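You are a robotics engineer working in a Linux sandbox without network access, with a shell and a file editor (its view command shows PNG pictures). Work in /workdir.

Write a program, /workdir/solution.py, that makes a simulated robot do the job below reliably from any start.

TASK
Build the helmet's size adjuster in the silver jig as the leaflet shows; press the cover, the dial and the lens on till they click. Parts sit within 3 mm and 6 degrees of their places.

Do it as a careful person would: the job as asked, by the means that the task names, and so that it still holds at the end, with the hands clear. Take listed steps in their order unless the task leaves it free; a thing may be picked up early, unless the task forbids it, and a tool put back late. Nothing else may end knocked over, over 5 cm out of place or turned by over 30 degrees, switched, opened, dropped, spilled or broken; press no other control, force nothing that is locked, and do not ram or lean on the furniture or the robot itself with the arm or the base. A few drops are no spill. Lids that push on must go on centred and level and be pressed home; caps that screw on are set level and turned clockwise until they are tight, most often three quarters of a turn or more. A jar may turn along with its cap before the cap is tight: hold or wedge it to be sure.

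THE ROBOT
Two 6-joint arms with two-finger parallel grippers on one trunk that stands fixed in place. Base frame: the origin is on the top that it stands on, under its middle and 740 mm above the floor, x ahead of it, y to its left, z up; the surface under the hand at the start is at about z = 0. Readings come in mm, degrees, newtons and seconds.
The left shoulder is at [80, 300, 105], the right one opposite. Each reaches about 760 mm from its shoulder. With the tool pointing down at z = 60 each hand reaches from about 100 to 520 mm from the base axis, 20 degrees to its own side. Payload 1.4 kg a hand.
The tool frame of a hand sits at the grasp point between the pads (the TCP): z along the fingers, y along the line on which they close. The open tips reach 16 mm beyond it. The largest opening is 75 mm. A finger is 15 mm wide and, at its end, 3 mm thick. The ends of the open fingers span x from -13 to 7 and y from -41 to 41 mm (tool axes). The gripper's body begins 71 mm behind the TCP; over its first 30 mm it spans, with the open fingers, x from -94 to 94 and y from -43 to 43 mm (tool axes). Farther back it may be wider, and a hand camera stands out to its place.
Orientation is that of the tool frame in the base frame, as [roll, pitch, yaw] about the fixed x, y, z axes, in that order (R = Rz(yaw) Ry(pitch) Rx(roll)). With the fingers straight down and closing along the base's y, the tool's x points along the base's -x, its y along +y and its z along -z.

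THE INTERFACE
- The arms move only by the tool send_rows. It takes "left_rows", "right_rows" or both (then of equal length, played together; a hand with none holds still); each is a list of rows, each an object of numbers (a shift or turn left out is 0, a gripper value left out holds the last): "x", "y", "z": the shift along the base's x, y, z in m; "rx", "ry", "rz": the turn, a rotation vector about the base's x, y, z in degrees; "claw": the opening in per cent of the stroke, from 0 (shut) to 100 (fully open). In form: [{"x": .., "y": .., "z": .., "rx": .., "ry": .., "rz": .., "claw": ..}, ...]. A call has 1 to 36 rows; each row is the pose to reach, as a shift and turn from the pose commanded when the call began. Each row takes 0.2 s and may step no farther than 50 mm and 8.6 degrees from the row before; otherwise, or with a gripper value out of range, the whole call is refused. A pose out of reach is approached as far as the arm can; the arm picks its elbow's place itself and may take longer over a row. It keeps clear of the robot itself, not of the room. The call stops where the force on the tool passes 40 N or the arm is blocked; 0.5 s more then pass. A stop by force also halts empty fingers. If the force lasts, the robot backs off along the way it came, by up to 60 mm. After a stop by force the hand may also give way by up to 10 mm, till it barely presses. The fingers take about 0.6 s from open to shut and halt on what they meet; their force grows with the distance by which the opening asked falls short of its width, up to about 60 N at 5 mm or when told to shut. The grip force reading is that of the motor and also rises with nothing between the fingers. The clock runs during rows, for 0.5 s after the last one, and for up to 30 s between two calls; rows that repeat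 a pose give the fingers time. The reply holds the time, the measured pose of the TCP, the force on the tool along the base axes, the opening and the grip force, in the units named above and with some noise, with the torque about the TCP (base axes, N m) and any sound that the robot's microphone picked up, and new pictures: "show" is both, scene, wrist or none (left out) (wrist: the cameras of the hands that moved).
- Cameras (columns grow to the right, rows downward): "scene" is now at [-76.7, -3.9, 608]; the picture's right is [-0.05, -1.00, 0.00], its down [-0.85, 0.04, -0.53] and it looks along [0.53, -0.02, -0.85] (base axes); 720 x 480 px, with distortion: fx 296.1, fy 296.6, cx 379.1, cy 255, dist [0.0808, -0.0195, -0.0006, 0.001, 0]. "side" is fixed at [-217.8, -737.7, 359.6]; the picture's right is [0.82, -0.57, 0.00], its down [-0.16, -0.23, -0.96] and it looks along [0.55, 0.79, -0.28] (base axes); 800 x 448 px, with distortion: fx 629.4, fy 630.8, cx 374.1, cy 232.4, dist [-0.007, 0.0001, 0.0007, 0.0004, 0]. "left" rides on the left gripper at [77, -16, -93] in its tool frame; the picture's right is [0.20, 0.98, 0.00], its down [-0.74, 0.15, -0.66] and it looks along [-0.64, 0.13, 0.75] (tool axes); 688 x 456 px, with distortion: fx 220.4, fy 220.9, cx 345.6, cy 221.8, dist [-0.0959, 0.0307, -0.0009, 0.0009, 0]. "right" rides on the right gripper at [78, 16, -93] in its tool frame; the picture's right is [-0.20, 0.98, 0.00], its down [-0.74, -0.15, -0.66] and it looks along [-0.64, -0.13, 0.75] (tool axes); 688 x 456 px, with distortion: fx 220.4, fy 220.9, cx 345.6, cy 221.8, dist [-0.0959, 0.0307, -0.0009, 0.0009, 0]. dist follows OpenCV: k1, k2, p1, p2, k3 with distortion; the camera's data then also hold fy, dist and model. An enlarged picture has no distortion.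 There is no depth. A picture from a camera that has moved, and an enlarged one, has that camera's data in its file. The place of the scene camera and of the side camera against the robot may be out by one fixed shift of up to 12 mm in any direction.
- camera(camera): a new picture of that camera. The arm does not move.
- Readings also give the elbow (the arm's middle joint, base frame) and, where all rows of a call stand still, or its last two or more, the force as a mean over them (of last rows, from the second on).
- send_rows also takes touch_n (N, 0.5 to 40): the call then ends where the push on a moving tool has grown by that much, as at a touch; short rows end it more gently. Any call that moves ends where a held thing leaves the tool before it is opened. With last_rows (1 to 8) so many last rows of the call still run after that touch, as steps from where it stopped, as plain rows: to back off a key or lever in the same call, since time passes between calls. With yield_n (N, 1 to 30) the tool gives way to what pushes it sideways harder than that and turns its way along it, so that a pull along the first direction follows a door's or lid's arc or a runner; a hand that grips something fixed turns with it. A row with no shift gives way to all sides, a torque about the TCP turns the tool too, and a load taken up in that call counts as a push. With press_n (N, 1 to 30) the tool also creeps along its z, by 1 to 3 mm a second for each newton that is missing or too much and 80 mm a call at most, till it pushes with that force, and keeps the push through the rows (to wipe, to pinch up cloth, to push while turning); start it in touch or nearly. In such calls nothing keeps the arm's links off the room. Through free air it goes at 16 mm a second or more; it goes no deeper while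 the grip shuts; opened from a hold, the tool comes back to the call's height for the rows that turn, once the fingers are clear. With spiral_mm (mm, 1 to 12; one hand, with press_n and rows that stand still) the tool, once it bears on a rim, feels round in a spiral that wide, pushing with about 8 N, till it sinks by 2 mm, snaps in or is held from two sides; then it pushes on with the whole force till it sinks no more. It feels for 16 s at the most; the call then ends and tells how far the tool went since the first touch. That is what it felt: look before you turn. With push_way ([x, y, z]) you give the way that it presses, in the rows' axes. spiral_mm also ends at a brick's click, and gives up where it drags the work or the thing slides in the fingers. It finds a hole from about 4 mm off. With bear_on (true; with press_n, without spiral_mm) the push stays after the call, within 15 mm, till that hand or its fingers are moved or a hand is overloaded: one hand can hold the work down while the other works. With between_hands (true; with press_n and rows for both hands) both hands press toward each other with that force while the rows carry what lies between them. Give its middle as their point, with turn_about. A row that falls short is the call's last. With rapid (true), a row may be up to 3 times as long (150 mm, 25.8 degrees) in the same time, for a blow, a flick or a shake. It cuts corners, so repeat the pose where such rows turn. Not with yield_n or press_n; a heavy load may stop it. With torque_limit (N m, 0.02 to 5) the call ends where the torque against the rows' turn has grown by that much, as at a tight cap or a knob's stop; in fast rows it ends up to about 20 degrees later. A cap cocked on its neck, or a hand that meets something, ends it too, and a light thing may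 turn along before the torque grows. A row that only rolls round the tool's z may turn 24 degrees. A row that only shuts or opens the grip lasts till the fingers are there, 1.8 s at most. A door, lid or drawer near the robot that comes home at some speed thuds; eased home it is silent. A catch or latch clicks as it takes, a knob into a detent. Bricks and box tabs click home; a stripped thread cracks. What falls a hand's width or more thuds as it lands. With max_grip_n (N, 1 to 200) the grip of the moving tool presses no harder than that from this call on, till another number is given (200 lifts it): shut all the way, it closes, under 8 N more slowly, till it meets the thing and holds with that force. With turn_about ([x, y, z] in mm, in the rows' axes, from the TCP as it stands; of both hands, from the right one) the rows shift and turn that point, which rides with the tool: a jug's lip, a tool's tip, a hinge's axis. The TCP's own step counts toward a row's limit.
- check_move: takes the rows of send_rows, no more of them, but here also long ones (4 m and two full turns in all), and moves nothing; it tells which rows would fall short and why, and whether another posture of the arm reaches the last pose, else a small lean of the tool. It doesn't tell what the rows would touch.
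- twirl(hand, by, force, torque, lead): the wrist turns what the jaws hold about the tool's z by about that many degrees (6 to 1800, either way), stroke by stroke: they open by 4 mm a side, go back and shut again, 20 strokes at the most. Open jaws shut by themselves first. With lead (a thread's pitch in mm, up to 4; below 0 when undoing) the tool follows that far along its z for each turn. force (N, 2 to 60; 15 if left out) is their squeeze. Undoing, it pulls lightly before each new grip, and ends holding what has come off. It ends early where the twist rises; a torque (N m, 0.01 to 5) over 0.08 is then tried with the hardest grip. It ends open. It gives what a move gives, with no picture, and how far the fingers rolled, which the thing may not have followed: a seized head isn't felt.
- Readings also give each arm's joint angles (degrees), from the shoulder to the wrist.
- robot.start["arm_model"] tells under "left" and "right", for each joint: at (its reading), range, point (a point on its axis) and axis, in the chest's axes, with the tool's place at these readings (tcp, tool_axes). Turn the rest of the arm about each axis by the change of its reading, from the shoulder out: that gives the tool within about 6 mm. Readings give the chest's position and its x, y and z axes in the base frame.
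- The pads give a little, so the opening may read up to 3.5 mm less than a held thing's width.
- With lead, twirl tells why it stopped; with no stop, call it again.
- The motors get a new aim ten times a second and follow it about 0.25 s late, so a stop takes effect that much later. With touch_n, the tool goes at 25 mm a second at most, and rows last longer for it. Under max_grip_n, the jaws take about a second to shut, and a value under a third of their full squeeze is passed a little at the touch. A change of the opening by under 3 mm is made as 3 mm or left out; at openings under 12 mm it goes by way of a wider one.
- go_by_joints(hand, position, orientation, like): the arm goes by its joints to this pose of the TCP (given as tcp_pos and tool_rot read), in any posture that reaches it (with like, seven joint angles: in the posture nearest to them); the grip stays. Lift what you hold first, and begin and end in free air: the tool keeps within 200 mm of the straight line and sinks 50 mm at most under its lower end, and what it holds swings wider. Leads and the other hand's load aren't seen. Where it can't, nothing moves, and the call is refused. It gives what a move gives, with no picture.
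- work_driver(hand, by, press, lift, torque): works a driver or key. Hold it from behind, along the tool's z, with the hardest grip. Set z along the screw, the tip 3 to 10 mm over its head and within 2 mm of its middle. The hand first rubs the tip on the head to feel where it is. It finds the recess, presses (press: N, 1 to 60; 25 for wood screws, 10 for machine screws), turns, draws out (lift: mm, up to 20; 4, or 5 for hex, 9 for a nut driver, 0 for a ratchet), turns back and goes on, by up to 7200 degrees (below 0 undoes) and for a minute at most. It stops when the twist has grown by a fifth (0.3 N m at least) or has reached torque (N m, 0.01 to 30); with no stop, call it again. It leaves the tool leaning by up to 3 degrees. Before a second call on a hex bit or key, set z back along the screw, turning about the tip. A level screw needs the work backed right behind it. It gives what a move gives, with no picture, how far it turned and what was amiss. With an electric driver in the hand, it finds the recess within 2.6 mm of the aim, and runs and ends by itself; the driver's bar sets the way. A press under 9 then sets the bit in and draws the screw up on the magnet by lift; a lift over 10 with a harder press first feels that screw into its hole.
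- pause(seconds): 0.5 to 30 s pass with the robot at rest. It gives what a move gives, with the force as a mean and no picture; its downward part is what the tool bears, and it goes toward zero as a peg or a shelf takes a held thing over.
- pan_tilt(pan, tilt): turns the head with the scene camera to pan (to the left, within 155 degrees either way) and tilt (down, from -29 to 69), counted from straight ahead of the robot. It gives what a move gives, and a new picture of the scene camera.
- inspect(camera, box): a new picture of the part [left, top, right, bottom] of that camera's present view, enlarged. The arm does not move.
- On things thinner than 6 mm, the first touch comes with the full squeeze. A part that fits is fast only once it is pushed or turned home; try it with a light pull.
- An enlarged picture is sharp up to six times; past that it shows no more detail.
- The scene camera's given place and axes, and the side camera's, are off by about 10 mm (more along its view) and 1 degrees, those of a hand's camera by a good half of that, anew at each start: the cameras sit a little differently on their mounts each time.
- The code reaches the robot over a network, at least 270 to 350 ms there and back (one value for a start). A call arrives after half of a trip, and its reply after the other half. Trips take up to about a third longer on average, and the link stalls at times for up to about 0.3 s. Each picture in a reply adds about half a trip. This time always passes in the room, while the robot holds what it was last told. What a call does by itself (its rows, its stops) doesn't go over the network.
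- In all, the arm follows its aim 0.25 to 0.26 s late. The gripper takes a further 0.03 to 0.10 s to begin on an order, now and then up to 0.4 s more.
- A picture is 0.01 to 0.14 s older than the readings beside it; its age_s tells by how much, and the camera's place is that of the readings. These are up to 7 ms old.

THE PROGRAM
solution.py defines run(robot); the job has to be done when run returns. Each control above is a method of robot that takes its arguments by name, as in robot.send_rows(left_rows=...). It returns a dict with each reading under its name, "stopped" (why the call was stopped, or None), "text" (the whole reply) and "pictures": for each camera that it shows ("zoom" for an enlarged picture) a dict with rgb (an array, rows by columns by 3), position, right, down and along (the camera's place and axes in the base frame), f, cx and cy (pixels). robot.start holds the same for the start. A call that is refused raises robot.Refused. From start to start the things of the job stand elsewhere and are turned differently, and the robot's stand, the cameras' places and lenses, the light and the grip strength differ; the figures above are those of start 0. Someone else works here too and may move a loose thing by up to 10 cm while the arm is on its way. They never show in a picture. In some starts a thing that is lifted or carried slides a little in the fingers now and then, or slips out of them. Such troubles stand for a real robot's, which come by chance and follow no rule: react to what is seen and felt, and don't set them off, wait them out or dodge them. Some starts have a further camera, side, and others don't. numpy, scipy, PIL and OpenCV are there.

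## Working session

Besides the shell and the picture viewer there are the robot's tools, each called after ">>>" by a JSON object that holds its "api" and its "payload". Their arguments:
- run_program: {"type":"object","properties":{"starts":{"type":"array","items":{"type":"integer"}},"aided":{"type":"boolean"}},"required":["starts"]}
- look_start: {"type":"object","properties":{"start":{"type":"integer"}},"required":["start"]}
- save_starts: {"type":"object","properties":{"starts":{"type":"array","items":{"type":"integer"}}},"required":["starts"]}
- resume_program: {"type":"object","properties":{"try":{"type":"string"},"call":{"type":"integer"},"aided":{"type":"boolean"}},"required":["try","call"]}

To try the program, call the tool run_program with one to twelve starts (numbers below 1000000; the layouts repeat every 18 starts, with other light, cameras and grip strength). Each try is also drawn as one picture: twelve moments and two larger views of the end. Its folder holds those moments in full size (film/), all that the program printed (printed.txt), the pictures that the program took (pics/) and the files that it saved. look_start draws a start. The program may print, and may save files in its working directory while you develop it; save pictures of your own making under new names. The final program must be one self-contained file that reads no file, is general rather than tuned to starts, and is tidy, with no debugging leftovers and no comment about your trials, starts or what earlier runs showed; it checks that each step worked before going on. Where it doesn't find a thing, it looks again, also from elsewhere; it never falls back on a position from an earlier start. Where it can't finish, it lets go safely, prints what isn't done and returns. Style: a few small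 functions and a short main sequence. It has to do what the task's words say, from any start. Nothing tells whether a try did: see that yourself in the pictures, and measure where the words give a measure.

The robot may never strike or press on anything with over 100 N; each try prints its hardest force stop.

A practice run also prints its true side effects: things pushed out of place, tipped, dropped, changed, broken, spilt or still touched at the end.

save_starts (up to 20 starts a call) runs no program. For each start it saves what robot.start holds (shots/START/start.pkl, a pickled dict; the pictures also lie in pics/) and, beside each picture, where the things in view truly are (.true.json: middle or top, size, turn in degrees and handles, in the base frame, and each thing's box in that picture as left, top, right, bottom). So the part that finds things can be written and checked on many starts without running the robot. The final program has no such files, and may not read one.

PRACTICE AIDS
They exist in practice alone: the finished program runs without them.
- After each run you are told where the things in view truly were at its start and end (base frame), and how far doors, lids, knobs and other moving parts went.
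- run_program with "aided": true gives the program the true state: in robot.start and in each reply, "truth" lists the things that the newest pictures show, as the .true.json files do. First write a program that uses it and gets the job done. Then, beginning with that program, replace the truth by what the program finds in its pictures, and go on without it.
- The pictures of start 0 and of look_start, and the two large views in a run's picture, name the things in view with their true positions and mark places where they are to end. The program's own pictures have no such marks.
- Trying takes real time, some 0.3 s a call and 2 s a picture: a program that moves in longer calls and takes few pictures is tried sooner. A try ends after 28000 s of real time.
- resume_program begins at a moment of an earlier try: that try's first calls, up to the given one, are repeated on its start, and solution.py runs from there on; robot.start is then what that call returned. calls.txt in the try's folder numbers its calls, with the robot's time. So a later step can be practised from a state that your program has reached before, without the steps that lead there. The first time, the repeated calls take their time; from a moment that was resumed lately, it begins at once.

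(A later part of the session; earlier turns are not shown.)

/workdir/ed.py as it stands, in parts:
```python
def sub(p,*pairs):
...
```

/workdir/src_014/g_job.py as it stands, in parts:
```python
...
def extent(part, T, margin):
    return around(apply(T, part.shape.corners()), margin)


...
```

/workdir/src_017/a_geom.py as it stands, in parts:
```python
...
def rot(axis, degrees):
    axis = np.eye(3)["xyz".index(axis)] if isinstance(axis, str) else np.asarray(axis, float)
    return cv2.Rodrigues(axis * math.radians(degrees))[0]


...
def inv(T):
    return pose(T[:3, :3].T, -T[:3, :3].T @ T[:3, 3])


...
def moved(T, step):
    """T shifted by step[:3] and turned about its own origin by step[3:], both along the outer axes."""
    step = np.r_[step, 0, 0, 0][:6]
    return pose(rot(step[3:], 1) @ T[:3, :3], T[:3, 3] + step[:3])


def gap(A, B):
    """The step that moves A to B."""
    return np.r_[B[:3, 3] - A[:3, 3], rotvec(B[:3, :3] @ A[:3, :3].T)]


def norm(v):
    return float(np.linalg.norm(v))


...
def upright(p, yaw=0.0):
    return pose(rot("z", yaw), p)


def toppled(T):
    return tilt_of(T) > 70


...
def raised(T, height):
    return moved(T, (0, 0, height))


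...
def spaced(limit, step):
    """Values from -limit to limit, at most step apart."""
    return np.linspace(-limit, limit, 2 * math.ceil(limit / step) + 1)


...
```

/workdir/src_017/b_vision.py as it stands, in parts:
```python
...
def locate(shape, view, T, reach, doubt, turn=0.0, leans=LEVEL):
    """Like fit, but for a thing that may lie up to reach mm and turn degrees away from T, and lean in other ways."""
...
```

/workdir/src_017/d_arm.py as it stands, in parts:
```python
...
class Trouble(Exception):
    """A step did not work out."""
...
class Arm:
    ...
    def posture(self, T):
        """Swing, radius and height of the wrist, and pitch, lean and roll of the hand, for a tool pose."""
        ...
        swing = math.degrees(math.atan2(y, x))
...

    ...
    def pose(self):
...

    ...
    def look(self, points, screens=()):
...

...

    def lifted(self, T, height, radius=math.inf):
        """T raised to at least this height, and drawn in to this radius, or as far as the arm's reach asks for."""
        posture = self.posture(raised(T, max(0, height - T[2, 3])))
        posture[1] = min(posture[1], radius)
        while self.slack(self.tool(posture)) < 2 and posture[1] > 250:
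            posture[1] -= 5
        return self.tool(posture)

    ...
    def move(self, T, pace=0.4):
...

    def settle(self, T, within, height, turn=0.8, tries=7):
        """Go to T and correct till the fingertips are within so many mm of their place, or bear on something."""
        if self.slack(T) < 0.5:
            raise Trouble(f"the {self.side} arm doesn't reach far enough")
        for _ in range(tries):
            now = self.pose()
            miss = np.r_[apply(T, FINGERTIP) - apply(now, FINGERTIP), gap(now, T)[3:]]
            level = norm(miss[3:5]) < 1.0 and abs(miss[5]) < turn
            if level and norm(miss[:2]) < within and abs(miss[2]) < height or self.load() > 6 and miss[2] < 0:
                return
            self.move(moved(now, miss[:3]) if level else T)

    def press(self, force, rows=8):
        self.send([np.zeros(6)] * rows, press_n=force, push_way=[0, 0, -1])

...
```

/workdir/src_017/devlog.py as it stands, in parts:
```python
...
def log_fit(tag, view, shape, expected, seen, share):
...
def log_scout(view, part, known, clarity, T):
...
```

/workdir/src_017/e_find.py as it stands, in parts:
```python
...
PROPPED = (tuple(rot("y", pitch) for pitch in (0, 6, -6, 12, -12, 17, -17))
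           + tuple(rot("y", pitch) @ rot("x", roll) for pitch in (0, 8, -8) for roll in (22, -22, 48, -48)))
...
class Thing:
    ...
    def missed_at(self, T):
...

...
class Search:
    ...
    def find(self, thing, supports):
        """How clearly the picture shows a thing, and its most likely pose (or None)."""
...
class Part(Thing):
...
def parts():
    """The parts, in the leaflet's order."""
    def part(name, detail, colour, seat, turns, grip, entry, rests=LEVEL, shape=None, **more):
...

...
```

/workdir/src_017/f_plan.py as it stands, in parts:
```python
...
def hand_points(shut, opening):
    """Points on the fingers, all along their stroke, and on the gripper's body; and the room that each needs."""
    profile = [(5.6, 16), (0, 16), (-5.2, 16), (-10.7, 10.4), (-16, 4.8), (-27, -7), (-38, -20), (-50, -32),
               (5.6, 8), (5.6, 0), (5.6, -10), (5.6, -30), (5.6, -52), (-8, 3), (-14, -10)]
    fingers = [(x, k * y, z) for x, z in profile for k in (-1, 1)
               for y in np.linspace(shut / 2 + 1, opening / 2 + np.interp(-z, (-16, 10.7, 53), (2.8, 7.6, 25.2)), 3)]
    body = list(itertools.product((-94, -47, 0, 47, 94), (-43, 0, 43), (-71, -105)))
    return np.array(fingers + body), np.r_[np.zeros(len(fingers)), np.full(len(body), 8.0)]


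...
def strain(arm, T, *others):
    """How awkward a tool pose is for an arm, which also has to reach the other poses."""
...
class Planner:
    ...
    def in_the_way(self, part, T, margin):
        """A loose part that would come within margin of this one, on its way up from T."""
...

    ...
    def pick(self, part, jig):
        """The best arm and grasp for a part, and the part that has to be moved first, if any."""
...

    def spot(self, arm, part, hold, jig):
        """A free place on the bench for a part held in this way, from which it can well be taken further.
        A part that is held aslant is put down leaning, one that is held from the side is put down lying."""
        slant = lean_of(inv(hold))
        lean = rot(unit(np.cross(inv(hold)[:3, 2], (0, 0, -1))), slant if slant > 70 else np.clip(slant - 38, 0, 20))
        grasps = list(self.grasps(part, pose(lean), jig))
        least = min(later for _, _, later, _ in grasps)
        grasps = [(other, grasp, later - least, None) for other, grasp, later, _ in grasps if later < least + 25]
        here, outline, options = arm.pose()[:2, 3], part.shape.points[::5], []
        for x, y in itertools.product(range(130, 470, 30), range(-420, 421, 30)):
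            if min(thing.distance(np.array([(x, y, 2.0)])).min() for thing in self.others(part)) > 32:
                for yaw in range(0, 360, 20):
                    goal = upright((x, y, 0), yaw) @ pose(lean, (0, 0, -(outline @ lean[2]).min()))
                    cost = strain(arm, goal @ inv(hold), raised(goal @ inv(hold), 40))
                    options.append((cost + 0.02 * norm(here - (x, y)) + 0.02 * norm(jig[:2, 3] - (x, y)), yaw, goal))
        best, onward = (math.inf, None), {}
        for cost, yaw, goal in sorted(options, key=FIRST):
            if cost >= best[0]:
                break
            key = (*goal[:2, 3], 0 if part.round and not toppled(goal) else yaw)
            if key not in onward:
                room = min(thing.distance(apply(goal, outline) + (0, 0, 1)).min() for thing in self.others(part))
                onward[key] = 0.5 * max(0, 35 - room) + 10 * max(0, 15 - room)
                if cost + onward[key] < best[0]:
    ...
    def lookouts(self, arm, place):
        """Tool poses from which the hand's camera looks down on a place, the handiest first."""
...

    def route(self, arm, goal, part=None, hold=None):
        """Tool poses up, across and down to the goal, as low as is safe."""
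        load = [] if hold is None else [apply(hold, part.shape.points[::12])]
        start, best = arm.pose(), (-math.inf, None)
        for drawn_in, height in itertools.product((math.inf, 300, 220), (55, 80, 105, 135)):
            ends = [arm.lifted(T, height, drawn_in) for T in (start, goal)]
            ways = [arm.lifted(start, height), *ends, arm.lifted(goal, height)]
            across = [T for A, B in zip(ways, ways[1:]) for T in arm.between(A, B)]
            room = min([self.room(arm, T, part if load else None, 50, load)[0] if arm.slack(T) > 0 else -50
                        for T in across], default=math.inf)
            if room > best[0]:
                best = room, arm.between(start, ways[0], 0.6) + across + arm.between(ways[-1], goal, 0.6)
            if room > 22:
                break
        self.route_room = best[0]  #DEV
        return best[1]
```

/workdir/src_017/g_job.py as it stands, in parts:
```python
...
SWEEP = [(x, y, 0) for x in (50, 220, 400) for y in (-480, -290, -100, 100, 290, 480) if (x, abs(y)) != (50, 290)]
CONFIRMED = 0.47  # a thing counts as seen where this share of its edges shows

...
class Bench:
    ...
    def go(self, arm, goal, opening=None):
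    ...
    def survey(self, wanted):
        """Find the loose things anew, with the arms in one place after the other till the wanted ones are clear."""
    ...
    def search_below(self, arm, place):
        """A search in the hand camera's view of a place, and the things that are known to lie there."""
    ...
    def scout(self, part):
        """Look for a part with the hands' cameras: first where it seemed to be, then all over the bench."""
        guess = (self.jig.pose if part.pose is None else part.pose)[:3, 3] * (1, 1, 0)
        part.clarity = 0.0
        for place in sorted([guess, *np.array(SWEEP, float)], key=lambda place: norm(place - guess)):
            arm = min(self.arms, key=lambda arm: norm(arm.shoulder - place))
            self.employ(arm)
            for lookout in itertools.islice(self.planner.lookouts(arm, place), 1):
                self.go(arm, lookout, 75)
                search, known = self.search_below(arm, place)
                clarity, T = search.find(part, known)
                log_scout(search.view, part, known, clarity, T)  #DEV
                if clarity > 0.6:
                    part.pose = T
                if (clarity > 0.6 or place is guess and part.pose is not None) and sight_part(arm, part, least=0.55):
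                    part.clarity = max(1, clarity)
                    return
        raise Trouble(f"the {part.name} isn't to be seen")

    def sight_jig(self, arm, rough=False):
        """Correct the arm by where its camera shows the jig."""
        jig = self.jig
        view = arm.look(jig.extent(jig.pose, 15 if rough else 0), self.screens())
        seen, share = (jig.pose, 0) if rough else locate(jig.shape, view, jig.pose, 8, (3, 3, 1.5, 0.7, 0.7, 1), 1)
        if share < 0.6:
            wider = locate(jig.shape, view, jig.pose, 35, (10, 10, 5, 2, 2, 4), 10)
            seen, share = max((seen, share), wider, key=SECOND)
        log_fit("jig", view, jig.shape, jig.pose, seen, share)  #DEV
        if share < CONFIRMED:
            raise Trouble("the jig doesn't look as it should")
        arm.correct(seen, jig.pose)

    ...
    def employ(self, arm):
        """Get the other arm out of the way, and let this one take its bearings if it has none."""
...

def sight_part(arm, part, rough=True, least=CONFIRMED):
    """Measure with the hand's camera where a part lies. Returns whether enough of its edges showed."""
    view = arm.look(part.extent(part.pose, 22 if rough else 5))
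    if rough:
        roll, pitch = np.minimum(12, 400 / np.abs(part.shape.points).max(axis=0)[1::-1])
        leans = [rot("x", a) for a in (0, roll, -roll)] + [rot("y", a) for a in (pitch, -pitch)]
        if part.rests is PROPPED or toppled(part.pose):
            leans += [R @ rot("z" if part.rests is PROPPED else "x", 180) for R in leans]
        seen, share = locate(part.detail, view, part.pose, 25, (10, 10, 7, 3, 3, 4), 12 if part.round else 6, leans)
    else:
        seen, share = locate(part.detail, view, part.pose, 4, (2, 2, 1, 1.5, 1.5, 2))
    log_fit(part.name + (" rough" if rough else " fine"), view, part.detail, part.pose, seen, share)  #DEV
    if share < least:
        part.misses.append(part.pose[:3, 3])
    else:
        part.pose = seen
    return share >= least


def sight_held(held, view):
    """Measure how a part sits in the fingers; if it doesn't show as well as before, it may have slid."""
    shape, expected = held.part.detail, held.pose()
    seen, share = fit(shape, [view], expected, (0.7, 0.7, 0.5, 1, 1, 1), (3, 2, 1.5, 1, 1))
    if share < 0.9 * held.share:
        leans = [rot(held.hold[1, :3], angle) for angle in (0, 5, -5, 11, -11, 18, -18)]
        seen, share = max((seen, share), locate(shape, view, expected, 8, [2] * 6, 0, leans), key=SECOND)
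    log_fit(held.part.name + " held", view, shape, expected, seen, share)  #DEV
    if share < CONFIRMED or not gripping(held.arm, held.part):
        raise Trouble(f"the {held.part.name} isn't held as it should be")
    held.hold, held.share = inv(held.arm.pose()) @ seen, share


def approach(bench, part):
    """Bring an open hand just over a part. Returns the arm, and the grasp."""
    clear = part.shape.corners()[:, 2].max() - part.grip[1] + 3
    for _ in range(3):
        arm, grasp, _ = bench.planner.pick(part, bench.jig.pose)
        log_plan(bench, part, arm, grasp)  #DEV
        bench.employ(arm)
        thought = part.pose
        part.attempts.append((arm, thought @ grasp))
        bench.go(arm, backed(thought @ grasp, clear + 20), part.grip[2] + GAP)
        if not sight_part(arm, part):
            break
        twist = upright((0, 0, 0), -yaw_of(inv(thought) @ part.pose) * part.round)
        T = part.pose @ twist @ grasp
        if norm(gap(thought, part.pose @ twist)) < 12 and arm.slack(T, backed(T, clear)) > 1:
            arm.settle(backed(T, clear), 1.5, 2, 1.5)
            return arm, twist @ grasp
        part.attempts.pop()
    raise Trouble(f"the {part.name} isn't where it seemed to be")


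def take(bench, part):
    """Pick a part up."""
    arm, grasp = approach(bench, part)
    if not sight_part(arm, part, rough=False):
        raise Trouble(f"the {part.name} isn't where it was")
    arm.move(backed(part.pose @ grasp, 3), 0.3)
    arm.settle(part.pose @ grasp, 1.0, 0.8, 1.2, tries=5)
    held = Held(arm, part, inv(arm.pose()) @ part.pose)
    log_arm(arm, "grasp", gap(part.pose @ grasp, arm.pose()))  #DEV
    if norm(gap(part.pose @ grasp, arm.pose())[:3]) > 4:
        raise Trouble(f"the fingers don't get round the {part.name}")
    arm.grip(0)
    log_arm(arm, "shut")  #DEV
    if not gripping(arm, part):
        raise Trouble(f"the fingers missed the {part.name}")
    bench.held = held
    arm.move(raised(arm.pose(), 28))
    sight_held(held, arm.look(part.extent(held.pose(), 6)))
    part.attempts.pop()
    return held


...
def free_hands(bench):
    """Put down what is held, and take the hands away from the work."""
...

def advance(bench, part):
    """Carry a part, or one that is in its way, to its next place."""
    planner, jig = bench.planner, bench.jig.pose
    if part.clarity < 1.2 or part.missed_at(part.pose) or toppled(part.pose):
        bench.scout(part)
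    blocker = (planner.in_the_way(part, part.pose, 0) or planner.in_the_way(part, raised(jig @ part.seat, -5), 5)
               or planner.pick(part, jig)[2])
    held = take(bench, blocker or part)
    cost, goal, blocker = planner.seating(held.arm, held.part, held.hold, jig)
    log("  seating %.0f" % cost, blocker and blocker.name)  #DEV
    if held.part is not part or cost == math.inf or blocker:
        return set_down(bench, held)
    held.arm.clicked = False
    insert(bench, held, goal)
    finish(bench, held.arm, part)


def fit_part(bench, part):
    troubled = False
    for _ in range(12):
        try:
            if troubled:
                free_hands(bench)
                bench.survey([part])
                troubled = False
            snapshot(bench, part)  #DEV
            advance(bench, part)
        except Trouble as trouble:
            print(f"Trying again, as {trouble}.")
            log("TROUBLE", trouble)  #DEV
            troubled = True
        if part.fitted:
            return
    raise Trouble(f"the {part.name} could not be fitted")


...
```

```bash
cd /workdir && cat > e1.py <<'EOF'
from ed import sub
sub('src/f_plan.py',
 ("""    body = list(itertools.product((-94, -47, 0, 47, 94), (-43, 0, 43), (-71, -105)))
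""", """    body = [*itertools.product(spaced(94, 14), spaced(43, 15), [-71]), *itertools.product((-94, 0, 94), (-43, 43), [-105])]
"""),
 ("""        here, outline, options = arm.pose()[:2, 3], part.shape.points[::5], []
""", """        here, outline, options = arm.pose()[:2, 3], part.shape.points[::5], []
        due = next(thing for thing in self.things if isinstance(thing, Part) and not thing.fitted)
"""),
 ("""                for yaw in range(0, 360, 20):
                    goal = upright((x, y, 0), yaw) @ pose(lean, (0, 0, -(outline @ lean[2]).min()))
                    cost = strain(arm, goal @ inv(hold), raised(goal @ inv(hold), 40))
                    options.append((cost + 0.02 * norm(here - (x, y)) + 0.02 * norm(jig[:2, 3] - (x, y)), yaw, goal))
""", """                way = 0.02 * norm(here - (x, y)) + 0.02 * norm(jig[:2, 3] - (x, y))
                way += 0.3 * max(0, 180 - norm(due.pose[:2, 3] - (x, y))) * (due is not part)
                for yaw in range(0, 360, 20):
                    goal = upright((x, y, 0), yaw) @ pose(lean, (0, 0, -(outline @ lean[2]).min()))
                    options.append((way + strain(arm, goal @ inv(hold), raised(goal @ inv(hold), 40)), yaw, goal))
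"""),
 ("""        for drawn_in, height in itertools.product((math.inf, 300, 220), (55, 80, 105, 135)):
            ends = [arm.lifted(T, height, drawn_in) for T in (start, goal)]
""", """        for radius, height in itertools.product((None, 300, 230), (55, 80, 105, 135)):
            ends = [arm.lifted(T, height, radius) for T in (start, goal)]
"""))
sub('src/d_arm.py',
 ("""    def lifted(self, T, height, radius=math.inf):
        \"\"\"T raised to at least this height, and drawn in to this radius, or as far as the arm's reach asks for.\"\"\"
""", """    def lifted(self, T, height, radius=None):
        \"\"\"T raised to at least this height, with the wrist at this radius or as far in as the reach asks for.\"\"\"
"""),
 ("posture[1] = min(posture[1], radius)", "posture[1] = radius or posture[1]"),
 ("""            self.move(moved(now, miss[:3]) if level else T)
""", """            self.move(moved(now, miss[:3]) if level else T)
        if norm(gap(self.pose(), T)) > 10:
            raise Trouble(f"the {self.side} arm doesn't get to its place")
"""))
sub('src/g_job.py',
 (("        guess = (self.jig.pose if part.pose is None", "    def sight_jig"),
"""        last, part.clarity = part.pose, 0.0
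        guess = (self.jig.pose if last is None else last)[:3, 3] * (1, 1, 0)
        for place in sorted([guess, *np.array(SWEEP, float)], key=lambda place: norm(place - guess)):
            arm = min(self.arms, key=lambda arm: norm(arm.shoulder - place))
            self.employ(arm)
            for lookout in itertools.islice(self.planner.lookouts(arm, place), 1):
                self.go(arm, lookout, 75)
                search, known = self.search_below(arm, place)
                clarity, found = search.find(part, known)
                log_scout(search.view, part, known, clarity, found)  #DEV
                leads = [(found, 0.55 if clarity < 1.1 else 0.4, 15)] * (clarity > 0.6)
                for T, least, within in leads + [(last, 0.55, 35)] * (place is guess and last is not None):
                    if sight_part(arm, part, T, least) and norm(gap(T, part.pose)[:3]) < within:
                        part.clarity, part.misses = max(SURE, clarity), []
                        return
                part.pose = last
        raise Trouble(f"the {part.name} isn't to be seen")

"""),
 ("""CONFIRMED = 0.47 """, """SURE = 1.2        # a part that showed less clearly than this is looked at from nearby first
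CONFIRMED = 0.47 """),
 (("def sight_part(", "def sight_held"),
'''def sight_part(arm, part, T, least=CONFIRMED, rough=True):
    """Measure with the hand's camera where a part lies that is expected at T. Returns whether it showed."""
    view = arm.look(part.extent(T, 28 if rough else 5))
    if rough:
        roll, pitch = np.minimum(12, 400 / np.abs(part.shape.points).max(axis=0)[1::-1])
        leans = [rot("x", a) for a in (0, roll, -roll)] + [rot("y", a) for a in (pitch, -pitch)]
        if part.rests is PROPPED or toppled(T):
            leans += [R @ rot("z" if part.rests is PROPPED else "x", 180) for R in leans]
        seen, share = locate(part.detail, view, T, 32, (10, 10, 7, 3, 3, 4), 12 if part.round else 6, leans)
    else:
        seen, share = locate(part.detail, view, T, 4, (2, 2, 1, 1.5, 1.5, 2))
    log_fit(part.name + (" rough" if rough else " fine"), view, part.detail, T, seen, share)  #DEV
    if share < least:
        part.misses.append(T[:3, 3])
    else:
        part.pose = seen
    return share >= least


'''),
 ("if not sight_part(arm, part):", "if not sight_part(arm, part, thought):"),
 ("if not sight_part(arm, part, rough=False):", "if not sight_part(arm, part, part.pose, rough=False):"),
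 ("1.0, 0.8, 1.2, tries=5)", "1.0, 0.8, 1.2, tries=8)"),
 (("    if part.clarity < 1.2 or part.missed_at", "    cost, goal, blocker = planner.seating"),
"""    if doubtful(part) or toppled(part.pose):
        bench.scout(part)
    blocker = (planner.in_the_way(part, part.pose, 0) or planner.in_the_way(part, raised(jig @ part.seat, -5), 5)
               or planner.pick(part, jig)[2])
    if blocker and doubtful(blocker):
        return bench.scout(blocker)
    held = take(bench, blocker or part)
"""),
 ("def advance(bench, part):", '''def doubtful(part):
    return part.clarity < SURE or part.missed_at(part.pose)


def advance(bench, part):'''),
 (("    troubled = False\n    for _ in range(12)", "            snapshot"),
"""    troubled = part.clarity < SURE and part is not bench.parts[0]
    for _ in range(16):
        try:
            if troubled:
                free_hands(bench)
                bench.survey([part])
                troubled = False
"""))
EOF
python e1.py && python build.py && (python t7.py 11 17 5 > /tmp/a.txt & python t7.py 0 3 9 > /tmp/b.txt; wait; cat /tmp/a.txt /tmp/b.txt)
```

```text
1683 lines dev
11 hou:l c87 l24 r5 ->(130,0 l24) | hou:r c3 l0 r6 | ban:l c23 l5 r4 | ban:r c16 l8 r9>l8 | pin:r c186 l1 r5 ->(280,-330 l0) | pin:r c99 l41 r5 ->(280,-360 l38) | pin:r c2 l0 r14 | cov:l c55 l16 r6 ->(160,90 l16) | cov:r c5 l0 r6 | rin:r c10 l24 r6 | spa:r c11 l0 r3 | dia:r c2 l0 r10 | boa:r c2 l0 r8 | len:r c4 l0 r5 minroom 22 19s
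17 hou:r c6 l0 r7 | pin:r c8 l0 r7 ->(280,-240 l0) | ban:l c7 l2 r11 | ban:l c62 l22 r9 ->(190,60 l16) | ban:r c5 l0 r9 | pin:r c4 l0 r14 | cov:l c18 l8 r6>l8 | rin:r c12 l23 r5 | spa:r c13 l0 r3 | dia:l c9 l0 r10 | boa:r c4 l0 r8 | len:r c6 l0 r5 minroom 22 7s
5 hou:l c11 l0 r7 | ban:l c19 l9 r13>l8 | ban:l c10 l1 r11 | pin:l c7 l0 r13 | cov:l c3 l1 r7 | rin:r c24 l7 r7>l16 | spa:r c13 l3 r4 | dia:r c9 l0 r10 | boa:r c13 l0 r8 | len:r c12 l0 r4 minroom 23 4s
0 hou:l c24 l0 r2 | ban:l c5 l1 r10 | ban:r c39 l53 r6>l16 | pin:l c14 l0 r13 | cov:l c68 l28 r5 ->(220,0 l28) | cov:r c5 l0 r6 | rin:r c6 l2 r5 | spa:r c18 l3 r2 | dia:r c5 l0 r7 | boa:r c7 l0 r8 | len:r c16 l8 r5>l8 minroom 22 7s
3 pin:l c5 l0 r11 ->(250,120 l0) | hou:l c17 l8 r6>l8 | ban:l c6 l1 r10 | ban:l c6 l1 r10 | pin:l c2 l0 r14 | cov:l c6 l1 r6 | rin:r c14 l5 r4 | spa:r c18 l0 r3 | dia:r c9 l0 r10 | boa:l c6 l0 r7 | len:r c15 l0 r5 minroom 24 4s
9 hou:l c18 l0 r6 | ban:l c49 l3 r10 ->(250,150 l8) | ban:l c6 l0 r9 | ban:l c45 l5 r14 ->(190,90 l8) | ban:r c6 l0 r9 | pin:r c4 l0 r13 | cov:r c5 l0 r6 | rin:r c5 l2 r4 | spa:r c13 l0 r3 | dia:r c4 l0 r10 | boa:r c5 l0 r7 | len:r c4 l0 r4 minroom 22 7s
```

>>> {"api": "run_program", "payload": {"starts": [101,119,83,55,59,60,61,63,64,67,68,71]}}

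```text
start 101: the program crashed; ended at 281 s after 153 calls; force stops 0; side effects: none; picture: runs/018_start101/film.png
truly, at the start (base frame, mm): adjuster housing middle [519.0, 191.0, 13.0], turned -102.0 degrees; toothed band middle [181.0, -150.0, 14.0], turned 19.0 degrees; toothed band middle [189.0, 159.0, 7.0], turned 101.0 degrees; pinion middle [313.0, -322.0, 7.0], turned -85.0 degrees; ratchet ring middle [352.0, -388.0, 14.0], turned -86.0 degrees; brass spacer middle [355.0, -430.0, 17.0], turned -90.0 degrees; lamp board middle [255.0, -429.0, 5.0], turned 113.0 degrees; adjuster cover middle [195.0, 256.0, 5.0], turned 160.0 degrees; ribbed dial middle [183.0, -43.0, 10.0], turned -114.0 degrees; lamp lens middle [431.0, -391.0, 6.0], turned 166.0 degrees; leaflet middle [559.0, -90.0, 133.0], turned -90.0 degrees
truly, at the end (base frame, mm): adjuster housing middle [290.0, -90.0, 25.0], turned -90.0 degrees; toothed band middle [290.0, -39.0, 22.0], turned -90.0 degrees; toothed band middle [290.0, -141.0, 25.0], turned 90.0 degrees; pinion middle [313.0, -322.0, 7.0], turned -85.0 degrees; ratchet ring middle [352.0, -388.0, 14.0], turned -86.0 degrees; brass spacer middle [355.0, -430.0, 17.0], turned -90.0 degrees; lamp board middle [255.0, -429.0, 5.0], turned 113.0 degrees; adjuster cover middle [195.0, 256.0, 5.0], turned 160.0 degrees; ribbed dial middle [183.0, -43.0, 10.0], turned -114.0 degrees; lamp lens middle [431.0, -391.0, 6.0], turned 166.0 degrees; leaflet middle [559.0, -90.0, 133.0], turned -90.0 degrees
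Traceback (most recent call last):
  File "solution.py", line 1600, in run
    fit_part(bench, part)
    ~~~~~~~~^^^^^^^^^^^^^
  File "solution.py", line 1571, in fit_part
    advance(bench, part)
    ~~~~~~~^^^^^^^^^^^^^
  File "solution.py", line 1547, in advance
    bench.scout(part)
    ~~~~~~~~~~~^^^^^^
  File "solution.py", line 1248, in scout
    leads = [(found, 0.55 if clarity < 1.1 else 0.4, 15)] * (clarity > 0.6)
            ~~~~~~~~~~~~~~~~~~~~~~~~~~~~~~~~~~~~~~~~~~~~~~^~~~~~~~~~~~~~~~~
TypeError: can't multiply sequence by non-int of type 'numpy.bool'

start 119: the program crashed; ended at 331 s after 176 calls; force stops 0; side effects: none; picture: runs/018_start119/film.png
truly, at the start (base frame, mm): adjuster housing middle [519.0, 191.0, 13.0], turned -102.0 degrees; toothed band middle [181.0, -150.0, 14.0], turned 19.0 degrees; toothed band middle [189.0, 159.0, 7.0], turned 101.0 degrees; pinion middle [313.0, -322.0, 7.0], turned -85.0 degrees; ratchet ring middle [352.0, -388.0, 14.0], turned -86.0 degrees; brass spacer middle [355.0, -430.0, 17.0], turned -90.0 degrees; lamp board middle [255.0, -429.0, 5.0], turned 113.0 degrees; adjuster cover middle [195.0, 256.0, 5.0], turned 160.0 degrees; ribbed dial middle [183.0, -43.0, 10.0], turned -114.0 degrees; lamp lens middle [431.0, -391.0, 6.0], turned 166.0 degrees; leaflet middle [559.0, -90.0, 133.0], turned -90.0 degrees
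truly, at the end (base frame, mm): adjuster housing middle [290.0, -90.0, 25.0], turned -90.0 degrees; toothed band middle [291.0, -40.0, 22.0], turned -90.0 degrees; toothed band middle [291.0, -140.0, 25.0], turned 90.0 degrees; pinion middle [313.0, -322.0, 7.0], turned -85.0 degrees; ratchet ring middle [352.0, -388.0, 14.0], turned -86.0 degrees; brass spacer middle [355.0, -430.0, 17.0], turned -90.0 degrees; lamp board middle [255.0, -429.0, 5.0], turned 113.0 degrees; adjuster cover middle [195.0, 256.0, 5.0], turned 160.0 degrees; ribbed dial middle [183.0, -43.0, 10.0], turned -114.0 degrees; lamp lens middle [431.0, -391.0, 6.0], turned 166.0 degrees; leaflet middle [559.0, -90.0, 133.0], turned -90.0 degrees
Traceback (most recent call last):
  File "solution.py", line 1600, in run
    fit_part(bench, part)
    ~~~~~~~~^^^^^^^^^^^^^
  File "solution.py", line 1571, in fit_part
    advance(bench, part)
    ~~~~~~~^^^^^^^^^^^^^
  File "solution.py", line 1547, in advance
    bench.scout(part)
    ~~~~~~~~~~~^^^^^^
  File "solution.py", line 1248, in scout
    leads = [(found, 0.55 if clarity < 1.1 else 0.4, 15)] * (clarity > 0.6)
            ~~~~~~~~~~~~~~~~~~~~~~~~~~~~~~~~~~~~~~~~~~~~~~^~~~~~~~~~~~~~~~~
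TypeError: can't multiply sequence by non-int of type 'numpy.bool'

start 83: the program crashed; ended at 318 s after 170 calls; force stops 0; side effects: none; picture: runs/018_start83/film.png
truly, at the start (base frame, mm): adjuster housing middle [519.0, 191.0, 13.0], turned -102.0 degrees; toothed band middle [181.0, -150.0, 14.0], turned 19.0 degrees; toothed band middle [189.0, 159.0, 7.0], turned 101.0 degrees; pinion middle [313.0, -322.0, 7.0], turned -85.0 degrees; ratchet ring middle [352.0, -388.0, 14.0], turned -86.0 degrees; brass spacer middle [355.0, -430.0, 17.0], turned -90.0 degrees; lamp board middle [255.0, -429.0, 5.0], turned 113.0 degrees; adjuster cover middle [195.0, 256.0, 5.0], turned 160.0 degrees; ribbed dial middle [183.0, -43.0, 10.0], turned -114.0 degrees; lamp lens middle [431.0, -391.0, 6.0], turned 166.0 degrees; leaflet middle [559.0, -90.0, 133.0], turned -90.0 degrees
truly, at the end (base frame, mm): adjuster housing middle [290.0, -90.0, 25.0], turned -90.0 degrees; toothed band middle [290.0, -40.0, 22.0], turned -90.0 degrees; toothed band middle [291.0, -140.0, 25.0], turned 90.0 degrees; pinion middle [313.0, -322.0, 7.0], turned -85.0 degrees; ratchet ring middle [352.0, -388.0, 14.0], turned -86.0 degrees; brass spacer middle [355.0, -430.0, 17.0], turned -90.0 degrees; lamp board middle [255.0, -429.0, 5.0], turned 113.0 degrees; adjuster cover middle [195.0, 256.0, 5.0], turned 160.0 degrees; ribbed dial middle [183.0, -43.0, 10.0], turned -114.0 degrees; lamp lens middle [431.0, -391.0, 6.0], turned 166.0 degrees; leaflet middle [559.0, -90.0, 133.0], turned -90.0 degrees
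Traceback (most recent call last):
  File "solution.py", line 1600, in run
    fit_part(bench, part)
    ~~~~~~~~^^^^^^^^^^^^^
  File "solution.py", line 1571, in fit_part
    advance(bench, part)
    ~~~~~~~^^^^^^^^^^^^^
  File "solution.py", line 1547, in advance
    bench.scout(part)
    ~~~~~~~~~~~^^^^^^
  File "solution.py", line 1248, in scout
    leads = [(found, 0.55 if clarity < 1.1 else 0.4, 15)] * (clarity > 0.6)
            ~~~~~~~~~~~~~~~~~~~~~~~~~~~~~~~~~~~~~~~~~~~~~~^~~~~~~~~~~~~~~~~
TypeError: can't multiply sequence by non-int of type 'numpy.bool'

start 55: the program ran to its end; ended at 1002 s after 635 calls; force stops 0; side effects: none; picture: runs/018_start55/film.png
truly, at the start (base frame, mm): adjuster housing middle [462.0, 68.0, 13.0], turned -89.0 degrees; toothed band middle [268.0, 406.0, 7.0], turned 136.0 degrees; toothed band middle [215.0, 250.0, 7.0], turned 146.0 degrees; pinion middle [276.0, -56.0, 12.0], turned 160.0 degrees; ratchet ring middle [402.0, -233.0, 10.0], turned -91.0 degrees; brass spacer middle [405.0, -330.0, 17.0], turned -90.0 degrees; lamp board middle [142.0, -152.0, 5.0], turned -148.0 degrees; adjuster cover middle [585.0, 257.0, 5.0], turned 144.0 degrees; ribbed dial middle [460.0, -166.0, 10.0], turned -58.0 degrees; lamp lens middle [475.0, -234.0, 6.0], turned -58.0 degrees; leaflet middle [625.0, -61.0, 133.0], turned -86.0 degrees
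truly, at the end (base frame, mm): adjuster housing middle [340.0, 10.0, 25.0], turned -90.0 degrees; toothed band middle [340.0, -40.0, 25.0], turned 90.0 degrees; toothed band middle [340.0, 60.0, 22.0], turned -90.0 degrees; ratchet ring middle [340.0, 10.0, 30.0], turned -63.0 degrees; lamp board middle [341.0, 10.0, 47.0], turned -139.0 degrees; adjuster cover middle [340.0, 10.0, 21.0], turned 90.0 degrees; ribbed dial middle [340.0, 10.0, 36.0], turned -61.0 degrees; lamp lens middle [340.0, 10.0, 52.0], turned -89.0 degrees
Trying again, as the housing isn't where it seemed to be.
The size adjuster is built.

start 59: the program crashed; ended at 173 s after 96 calls; force stops 0; side effects: none; picture: runs/018_start59/film.png
truly, at the start (base frame, mm): adjuster housing middle [186.0, 381.0, 13.0], turned 109.0 degrees; toothed band middle [466.0, 376.0, 19.0], turned 75.0 degrees; toothed band middle [245.0, 82.0, 7.0], turned 105.0 degrees; pinion middle [411.0, 50.0, 12.0], turned -120.0 degrees; ratchet ring middle [409.0, -202.0, 14.0], turned -94.0 degrees; brass spacer middle [405.0, -280.0, 17.0], turned -90.0 degrees; lamp board middle [418.0, -64.0, 5.0], turned -134.0 degrees; adjuster cover middle [291.0, 430.0, 5.0], turned -146.0 degrees; ribbed dial middle [253.0, -275.0, 10.0], turned 62.0 degrees; lamp lens middle [223.0, -203.0, 6.0], turned 83.0 degrees; leaflet middle [618.0, 0.0, 133.0], turned -101.0 degrees
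truly, at the end (base frame, mm): adjuster housing middle [340.0, 60.0, 25.0], turned -90.0 degrees; toothed band middle [466.0, 376.0, 19.0], turned 75.0 degrees; toothed band middle [339.0, 110.0, 22.0], turned -90.0 degrees; pinion middle [411.0, 50.0, 12.0], turned -120.0 degrees; ratchet ring middle [409.0, -202.0, 14.0], turned -94.0 degrees; brass spacer middle [405.0, -280.0, 17.0], turned -90.0 degrees; lamp board middle [418.0, -64.0, 5.0], turned -134.0 degrees; adjuster cover middle [291.0, 430.0, 5.0], turned -146.0 degrees; ribbed dial middle [253.0, -275.0, 10.0], turned 62.0 degrees; lamp lens middle [223.0, -203.0, 6.0], turned 83.0 degrees; leaflet middle [618.0, 0.0, 133.0], turned -101.0 degrees
Traceback (most recent call last):
  File "solution.py", line 1600, in run
    fit_part(bench, part)
    ~~~~~~~~^^^^^^^^^^^^^
  File "solution.py", line 1571, in fit_part
    advance(bench, part)
    ~~~~~~~^^^^^^^^^^^^^
  File "solution.py", line 1547, in advance
    bench.scout(part)
    ~~~~~~~~~~~^^^^^^
  File "solution.py", line 1248, in scout
    leads = [(found, 0.55 if clarity < 1.1 else 0.4, 15)] * (clarity > 0.6)
            ~~~~~~~~~~~~~~~~~~~~~~~~~~~~~~~~~~~~~~~~~~~~~~^~~~~~~~~~~~~~~~~
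TypeError: can't multiply sequence by non-int of type 'numpy.bool'

start 60: the program ran to its end; ended at 638 s after 419 calls; force stops 0; side effects: none; picture: runs/018_start60/film.png
truly, at the start (base frame, mm): adjuster housing middle [86.0, 452.0, 13.0], turned 34.0 degrees; toothed band middle [163.0, 163.0, 14.0], turned 69.0 degrees; toothed band middle [400.0, 453.0, 17.0], turned -34.0 degrees; pinion middle [417.0, 113.0, 12.0], turned -112.0 degrees; ratchet ring middle [354.0, -129.0, 10.0], turned -88.0 degrees; brass spacer middle [355.0, -230.0, 17.0], turned -90.0 degrees; lamp board middle [207.0, 28.0, 5.0], turned -59.0 degrees; adjuster cover middle [167.0, 223.0, 5.0], turned 77.0 degrees; ribbed dial middle [166.0, -132.0, 10.0], turned -66.0 degrees; lamp lens middle [209.0, -54.0, 6.0], turned 141.0 degrees; leaflet middle [602.0, 160.0, 133.0], turned -90.0 degrees
truly, at the end (base frame, mm): adjuster housing middle [290.0, 110.0, 25.0], turned -90.0 degrees; toothed band middle [290.0, 161.0, 22.0], turned -91.0 degrees; toothed band middle [290.0, 60.0, 25.0], turned 91.0 degrees; pinion middle [289.0, 110.0, 27.0], turned 140.0 degrees; ratchet ring middle [290.0, 110.0, 30.0], turned -90.0 degrees; brass spacer middle [290.0, 110.0, 36.0], turned -108.0 degrees; lamp board middle [289.0, 110.0, 47.0], turned -38.0 degrees; adjuster cover middle [290.0, 110.0, 21.0], turned 90.0 degrees; ribbed dial middle [290.0, 110.0, 36.0], turned -135.0 degrees; lamp lens middle [290.0, 110.0, 52.0], turned 162.0 degrees
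The size adjuster is built.

start 61: the program ran to its end; ended at 853 s after 489 calls; force stops 0; side effects: none; picture: runs/018_start61/film.png
truly, at the start (base frame, mm): adjuster housing middle [172.0, 89.0, 13.0], turned -93.0 degrees; toothed band middle [194.0, 301.0, 12.0], turned 100.0 degrees; toothed band middle [393.0, 243.0, 11.0], turned -54.0 degrees; pinion middle [335.0, 86.0, 24.0], turned -83.0 degrees; ratchet ring middle [406.0, -180.0, 10.0], turned -97.0 degrees; brass spacer middle [405.0, -280.0, 17.0], turned -90.0 degrees; lamp board middle [502.0, -150.0, 5.0], turned 90.0 degrees; adjuster cover middle [212.0, 410.0, 5.0], turned -90.0 degrees; ribbed dial middle [144.0, -218.0, 10.0], turned 39.0 degrees; lamp lens middle [446.0, 75.0, 6.0], turned 67.0 degrees; leaflet middle [632.0, 106.0, 133.0], turned -84.0 degrees
truly, at the end (base frame, mm): adjuster housing middle [340.0, 60.0, 25.0], turned -90.0 degrees; toothed band middle [340.0, 10.0, 25.0], turned 90.0 degrees; toothed band middle [340.0, 110.0, 22.0], turned -90.0 degrees; pinion middle [339.0, 60.0, 27.0], turned -80.0 degrees; ratchet ring middle [339.0, 60.0, 30.0], turned 129.0 degrees; brass spacer middle [340.0, 60.0, 36.0], turned -123.0 degrees; lamp board middle [340.0, 60.0, 47.0], turned -20.0 degrees; adjuster cover middle [340.0, 60.0, 21.0], turned 90.0 degrees; ribbed dial middle [340.0, 60.0, 36.0], turned 180.0 degrees; lamp lens middle [340.0, 60.0, 52.0], turned 133.0 degrees
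Trying again, as the right band isn't where it seemed to be.
The size adjuster is built.

start 63: the program ran to its end; ended at 829 s after 484 calls; force stops 0; side effects: none; picture: runs/018_start63/film.png
truly, at the start (base frame, mm): adjuster housing middle [140.0, 180.0, 13.0], turned 61.0 degrees; toothed band middle [372.0, 40.0, 21.0], turned -173.0 degrees; toothed band middle [517.0, 247.0, 14.0], turned -30.0 degrees; pinion middle [240.0, -73.0, 12.0], turned -52.0 degrees; ratchet ring middle [405.0, -320.0, 18.0], turned -90.0 degrees; brass spacer middle [405.0, -380.0, 17.0], turned -90.0 degrees; lamp board middle [265.0, -26.0, 5.0], turned 92.0 degrees; adjuster cover middle [170.0, -32.0, 5.0], turned -62.0 degrees; ribbed dial middle [163.0, -125.0, 10.0], turned 76.0 degrees; lamp lens middle [335.0, -213.0, 6.0], turned -35.0 degrees; leaflet middle [600.0, -77.0, 133.0], turned -98.0 degrees
truly, at the end (base frame, mm): adjuster housing middle [340.0, -40.0, 25.0], turned 90.0 degrees; toothed band middle [341.0, 11.0, 22.0], turned -90.0 degrees; toothed band middle [340.0, -91.0, 25.0], turned 90.0 degrees; pinion middle [341.0, -40.0, 27.0], turned -143.0 degrees; ratchet ring middle [341.0, -40.0, 30.0], turned 11.0 degrees; brass spacer middle [341.0, -40.0, 36.0], turned -98.0 degrees; lamp board middle [341.0, -40.0, 47.0], turned -10.0 degrees; adjuster cover middle [340.0, -40.0, 21.0], turned -90.0 degrees; ribbed dial middle [340.0, -40.0, 36.0], turned -6.0 degrees; lamp lens middle [340.0, -40.0, 52.0], turned -85.0 degrees
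Trying again, as the housing isn't where it seemed to be.
Trying again, as the dial isn't where it seemed to be.
The size adjuster is built.

start 64: the program ran to its end; ended at 625 s after 390 calls; force stops 0; side effects: none; picture: runs/018_start64/film.png
truly, at the start (base frame, mm): adjuster housing middle [347.0, 62.0, 13.0], turned 116.0 degrees; toothed band middle [182.0, 35.0, 16.0], turned 67.0 degrees; toothed band middle [366.0, 266.0, 19.0], turned -79.0 degrees; pinion middle [375.0, -398.0, 12.0], turned 6.0 degrees; ratchet ring middle [305.0, -270.0, 18.0], turned -90.0 degrees; brass spacer middle [305.0, -330.0, 17.0], turned -90.0 degrees; lamp board middle [426.0, -401.0, 5.0], turned 167.0 degrees; adjuster cover middle [123.0, 53.0, 5.0], turned -6.0 degrees; ribbed dial middle [60.0, -111.0, 10.0], turned 57.0 degrees; lamp lens middle [209.0, -205.0, 6.0], turned -13.0 degrees; leaflet middle [494.0, -124.0, 133.0], turned -91.0 degrees
truly, at the end (base frame, mm): adjuster housing middle [240.0, 10.0, 25.0], turned 90.0 degrees; toothed band middle [240.0, 61.0, 22.0], turned -90.0 degrees; toothed band middle [241.0, -40.0, 25.0], turned 90.0 degrees; pinion middle [241.0, 9.0, 27.0], turned 85.0 degrees; ratchet ring middle [241.0, 9.0, 30.0], turned -32.0 degrees; brass spacer middle [240.0, 9.0, 36.0], turned -3.0 degrees; lamp board middle [241.0, 9.0, 47.0], turned -115.0 degrees; adjuster cover middle [240.0, 10.0, 21.0], turned -90.0 degrees; ribbed dial middle [240.0, 10.0, 36.0], turned 62.0 degrees; lamp lens middle [240.0, 10.0, 52.0], turned 74.0 degrees
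The size adjuster is built.

start 67: the program ran to its end; ended at 713 s after 440 calls; force stops 0; side effects: none; picture: runs/018_start67/film.png
truly, at the start (base frame, mm): adjuster housing middle [221.0, 117.0, 13.0], turned 112.0 degrees; toothed band middle [169.0, 234.0, 7.0], turned -178.0 degrees; toothed band middle [367.0, 290.0, 7.0], turned -14.0 degrees; pinion middle [134.0, -98.0, 12.0], turned -39.0 degrees; ratchet ring middle [305.0, -370.0, 18.0], turned -90.0 degrees; brass spacer middle [305.0, -430.0, 17.0], turned -90.0 degrees; lamp board middle [394.0, -139.0, 5.0], turned -100.0 degrees; adjuster cover middle [125.0, 60.0, 5.0], turned -31.0 degrees; ribbed dial middle [173.0, -489.0, 10.0], turned -168.0 degrees; lamp lens middle [235.0, -289.0, 6.0], turned -11.0 degrees; leaflet middle [541.0, -82.0, 133.0], turned -87.0 degrees
truly, at the end (base frame, mm): adjuster housing middle [240.0, -90.0, 25.0], turned 90.0 degrees; toothed band middle [241.0, -39.0, 22.0], turned -90.0 degrees; toothed band middle [240.0, -140.0, 25.0], turned 90.0 degrees; ratchet ring middle [240.0, -91.0, 30.0], turned -32.0 degrees; brass spacer middle [241.0, -91.0, 36.0], turned -2.0 degrees; lamp board middle [241.0, -90.0, 47.0], turned -108.0 degrees; adjuster cover middle [240.0, -90.0, 21.0], turned -90.0 degrees; ribbed dial middle [240.0, -90.0, 36.0], turned -62.0 degrees; lamp lens middle [240.0, -90.0, 52.0], turned 59.0 degrees
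The size adjuster is built.

start 68: the program ran to its end; ended at 701 s after 424 calls; force stops 0; side effects: none; picture: runs/018_start68/film.png
truly, at the start (base frame, mm): adjuster housing middle [156.0, 72.0, 13.0], turned -168.0 degrees; toothed band middle [433.0, -182.0, 14.0], turned 136.0 degrees; toothed band middle [383.0, 224.0, 14.0], turned -21.0 degrees; pinion middle [429.0, -87.0, 12.0], turned -123.0 degrees; ratchet ring middle [405.0, -420.0, 18.0], turned -90.0 degrees; brass spacer middle [405.0, -480.0, 17.0], turned -90.0 degrees; lamp board middle [192.0, -423.0, 5.0], turned -18.0 degrees; adjuster cover middle [484.0, -10.0, 5.0], turned -138.0 degrees; ribbed dial middle [235.0, -128.0, 10.0], turned 51.0 degrees; lamp lens middle [467.0, -425.0, 6.0], turned -164.0 degrees; leaflet middle [647.0, -102.0, 133.0], turned -90.0 degrees
truly, at the end (base frame, mm): adjuster housing middle [340.0, -140.0, 25.0], turned -90.0 degrees; toothed band middle [340.0, -90.0, 22.0], turned -90.0 degrees; toothed band middle [340.0, -190.0, 25.0], turned 90.0 degrees; pinion middle [340.0, -141.0, 27.0], turned 178.0 degrees; ratchet ring middle [340.0, -141.0, 30.0], turned -46.0 degrees; brass spacer middle [340.0, -141.0, 36.0], turned -11.0 degrees; lamp board middle [340.0, -141.0, 47.0], turned 71.0 degrees; adjuster cover middle [340.0, -140.0, 21.0], turned -90.0 degrees; ribbed dial middle [340.0, -140.0, 36.0], turned 36.0 degrees; lamp lens middle [340.0, -141.0, 52.0], turned -129.0 degrees
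The size adjuster is built.

start 71: the program ran to its end; ended at 953 s after 598 calls; force stops 0; side effects: none; picture: runs/018_start71/film.png
truly, at the start (base frame, mm): adjuster housing middle [166.0, 64.0, 13.0], turned -175.0 degrees; toothed band middle [226.0, -47.0, 7.0], turned -144.0 degrees; toothed band middle [201.0, 325.0, 15.0], turned -64.0 degrees; pinion middle [351.0, 21.0, 24.0], turned -30.0 degrees; ratchet ring middle [408.0, -275.0, 14.0], turned -83.0 degrees; brass spacer middle [405.0, -380.0, 17.0], turned -90.0 degrees; lamp board middle [330.0, -276.0, 5.0], turned 148.0 degrees; adjuster cover middle [219.0, 352.0, 5.0], turned -39.0 degrees; ribbed dial middle [419.0, 92.0, 10.0], turned -37.0 degrees; lamp lens middle [152.0, -153.0, 6.0], turned -154.0 degrees; leaflet middle [590.0, -61.0, 133.0], turned -84.0 degrees
truly, at the end (base frame, mm): adjuster housing middle [340.0, -40.0, 25.0], turned -90.0 degrees; toothed band middle [339.0, 11.0, 22.0], turned -90.0 degrees; toothed band middle [339.0, -91.0, 25.0], turned 90.0 degrees; pinion middle [340.0, -39.0, 27.0], turned 119.0 degrees; ratchet ring middle [340.0, -40.0, 30.0], turned -3.0 degrees; lamp board middle [340.0, -40.0, 47.0], turned -115.0 degrees; adjuster cover middle [340.0, -40.0, 21.0], turned -90.0 degrees; ribbed dial middle [340.0, -40.0, 36.0], turned 78.0 degrees; lamp lens middle [340.0, -40.0, 52.0], turned 69.0 degrees
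Trying again, as the right band is out of reach.
The size adjuster is built.
```

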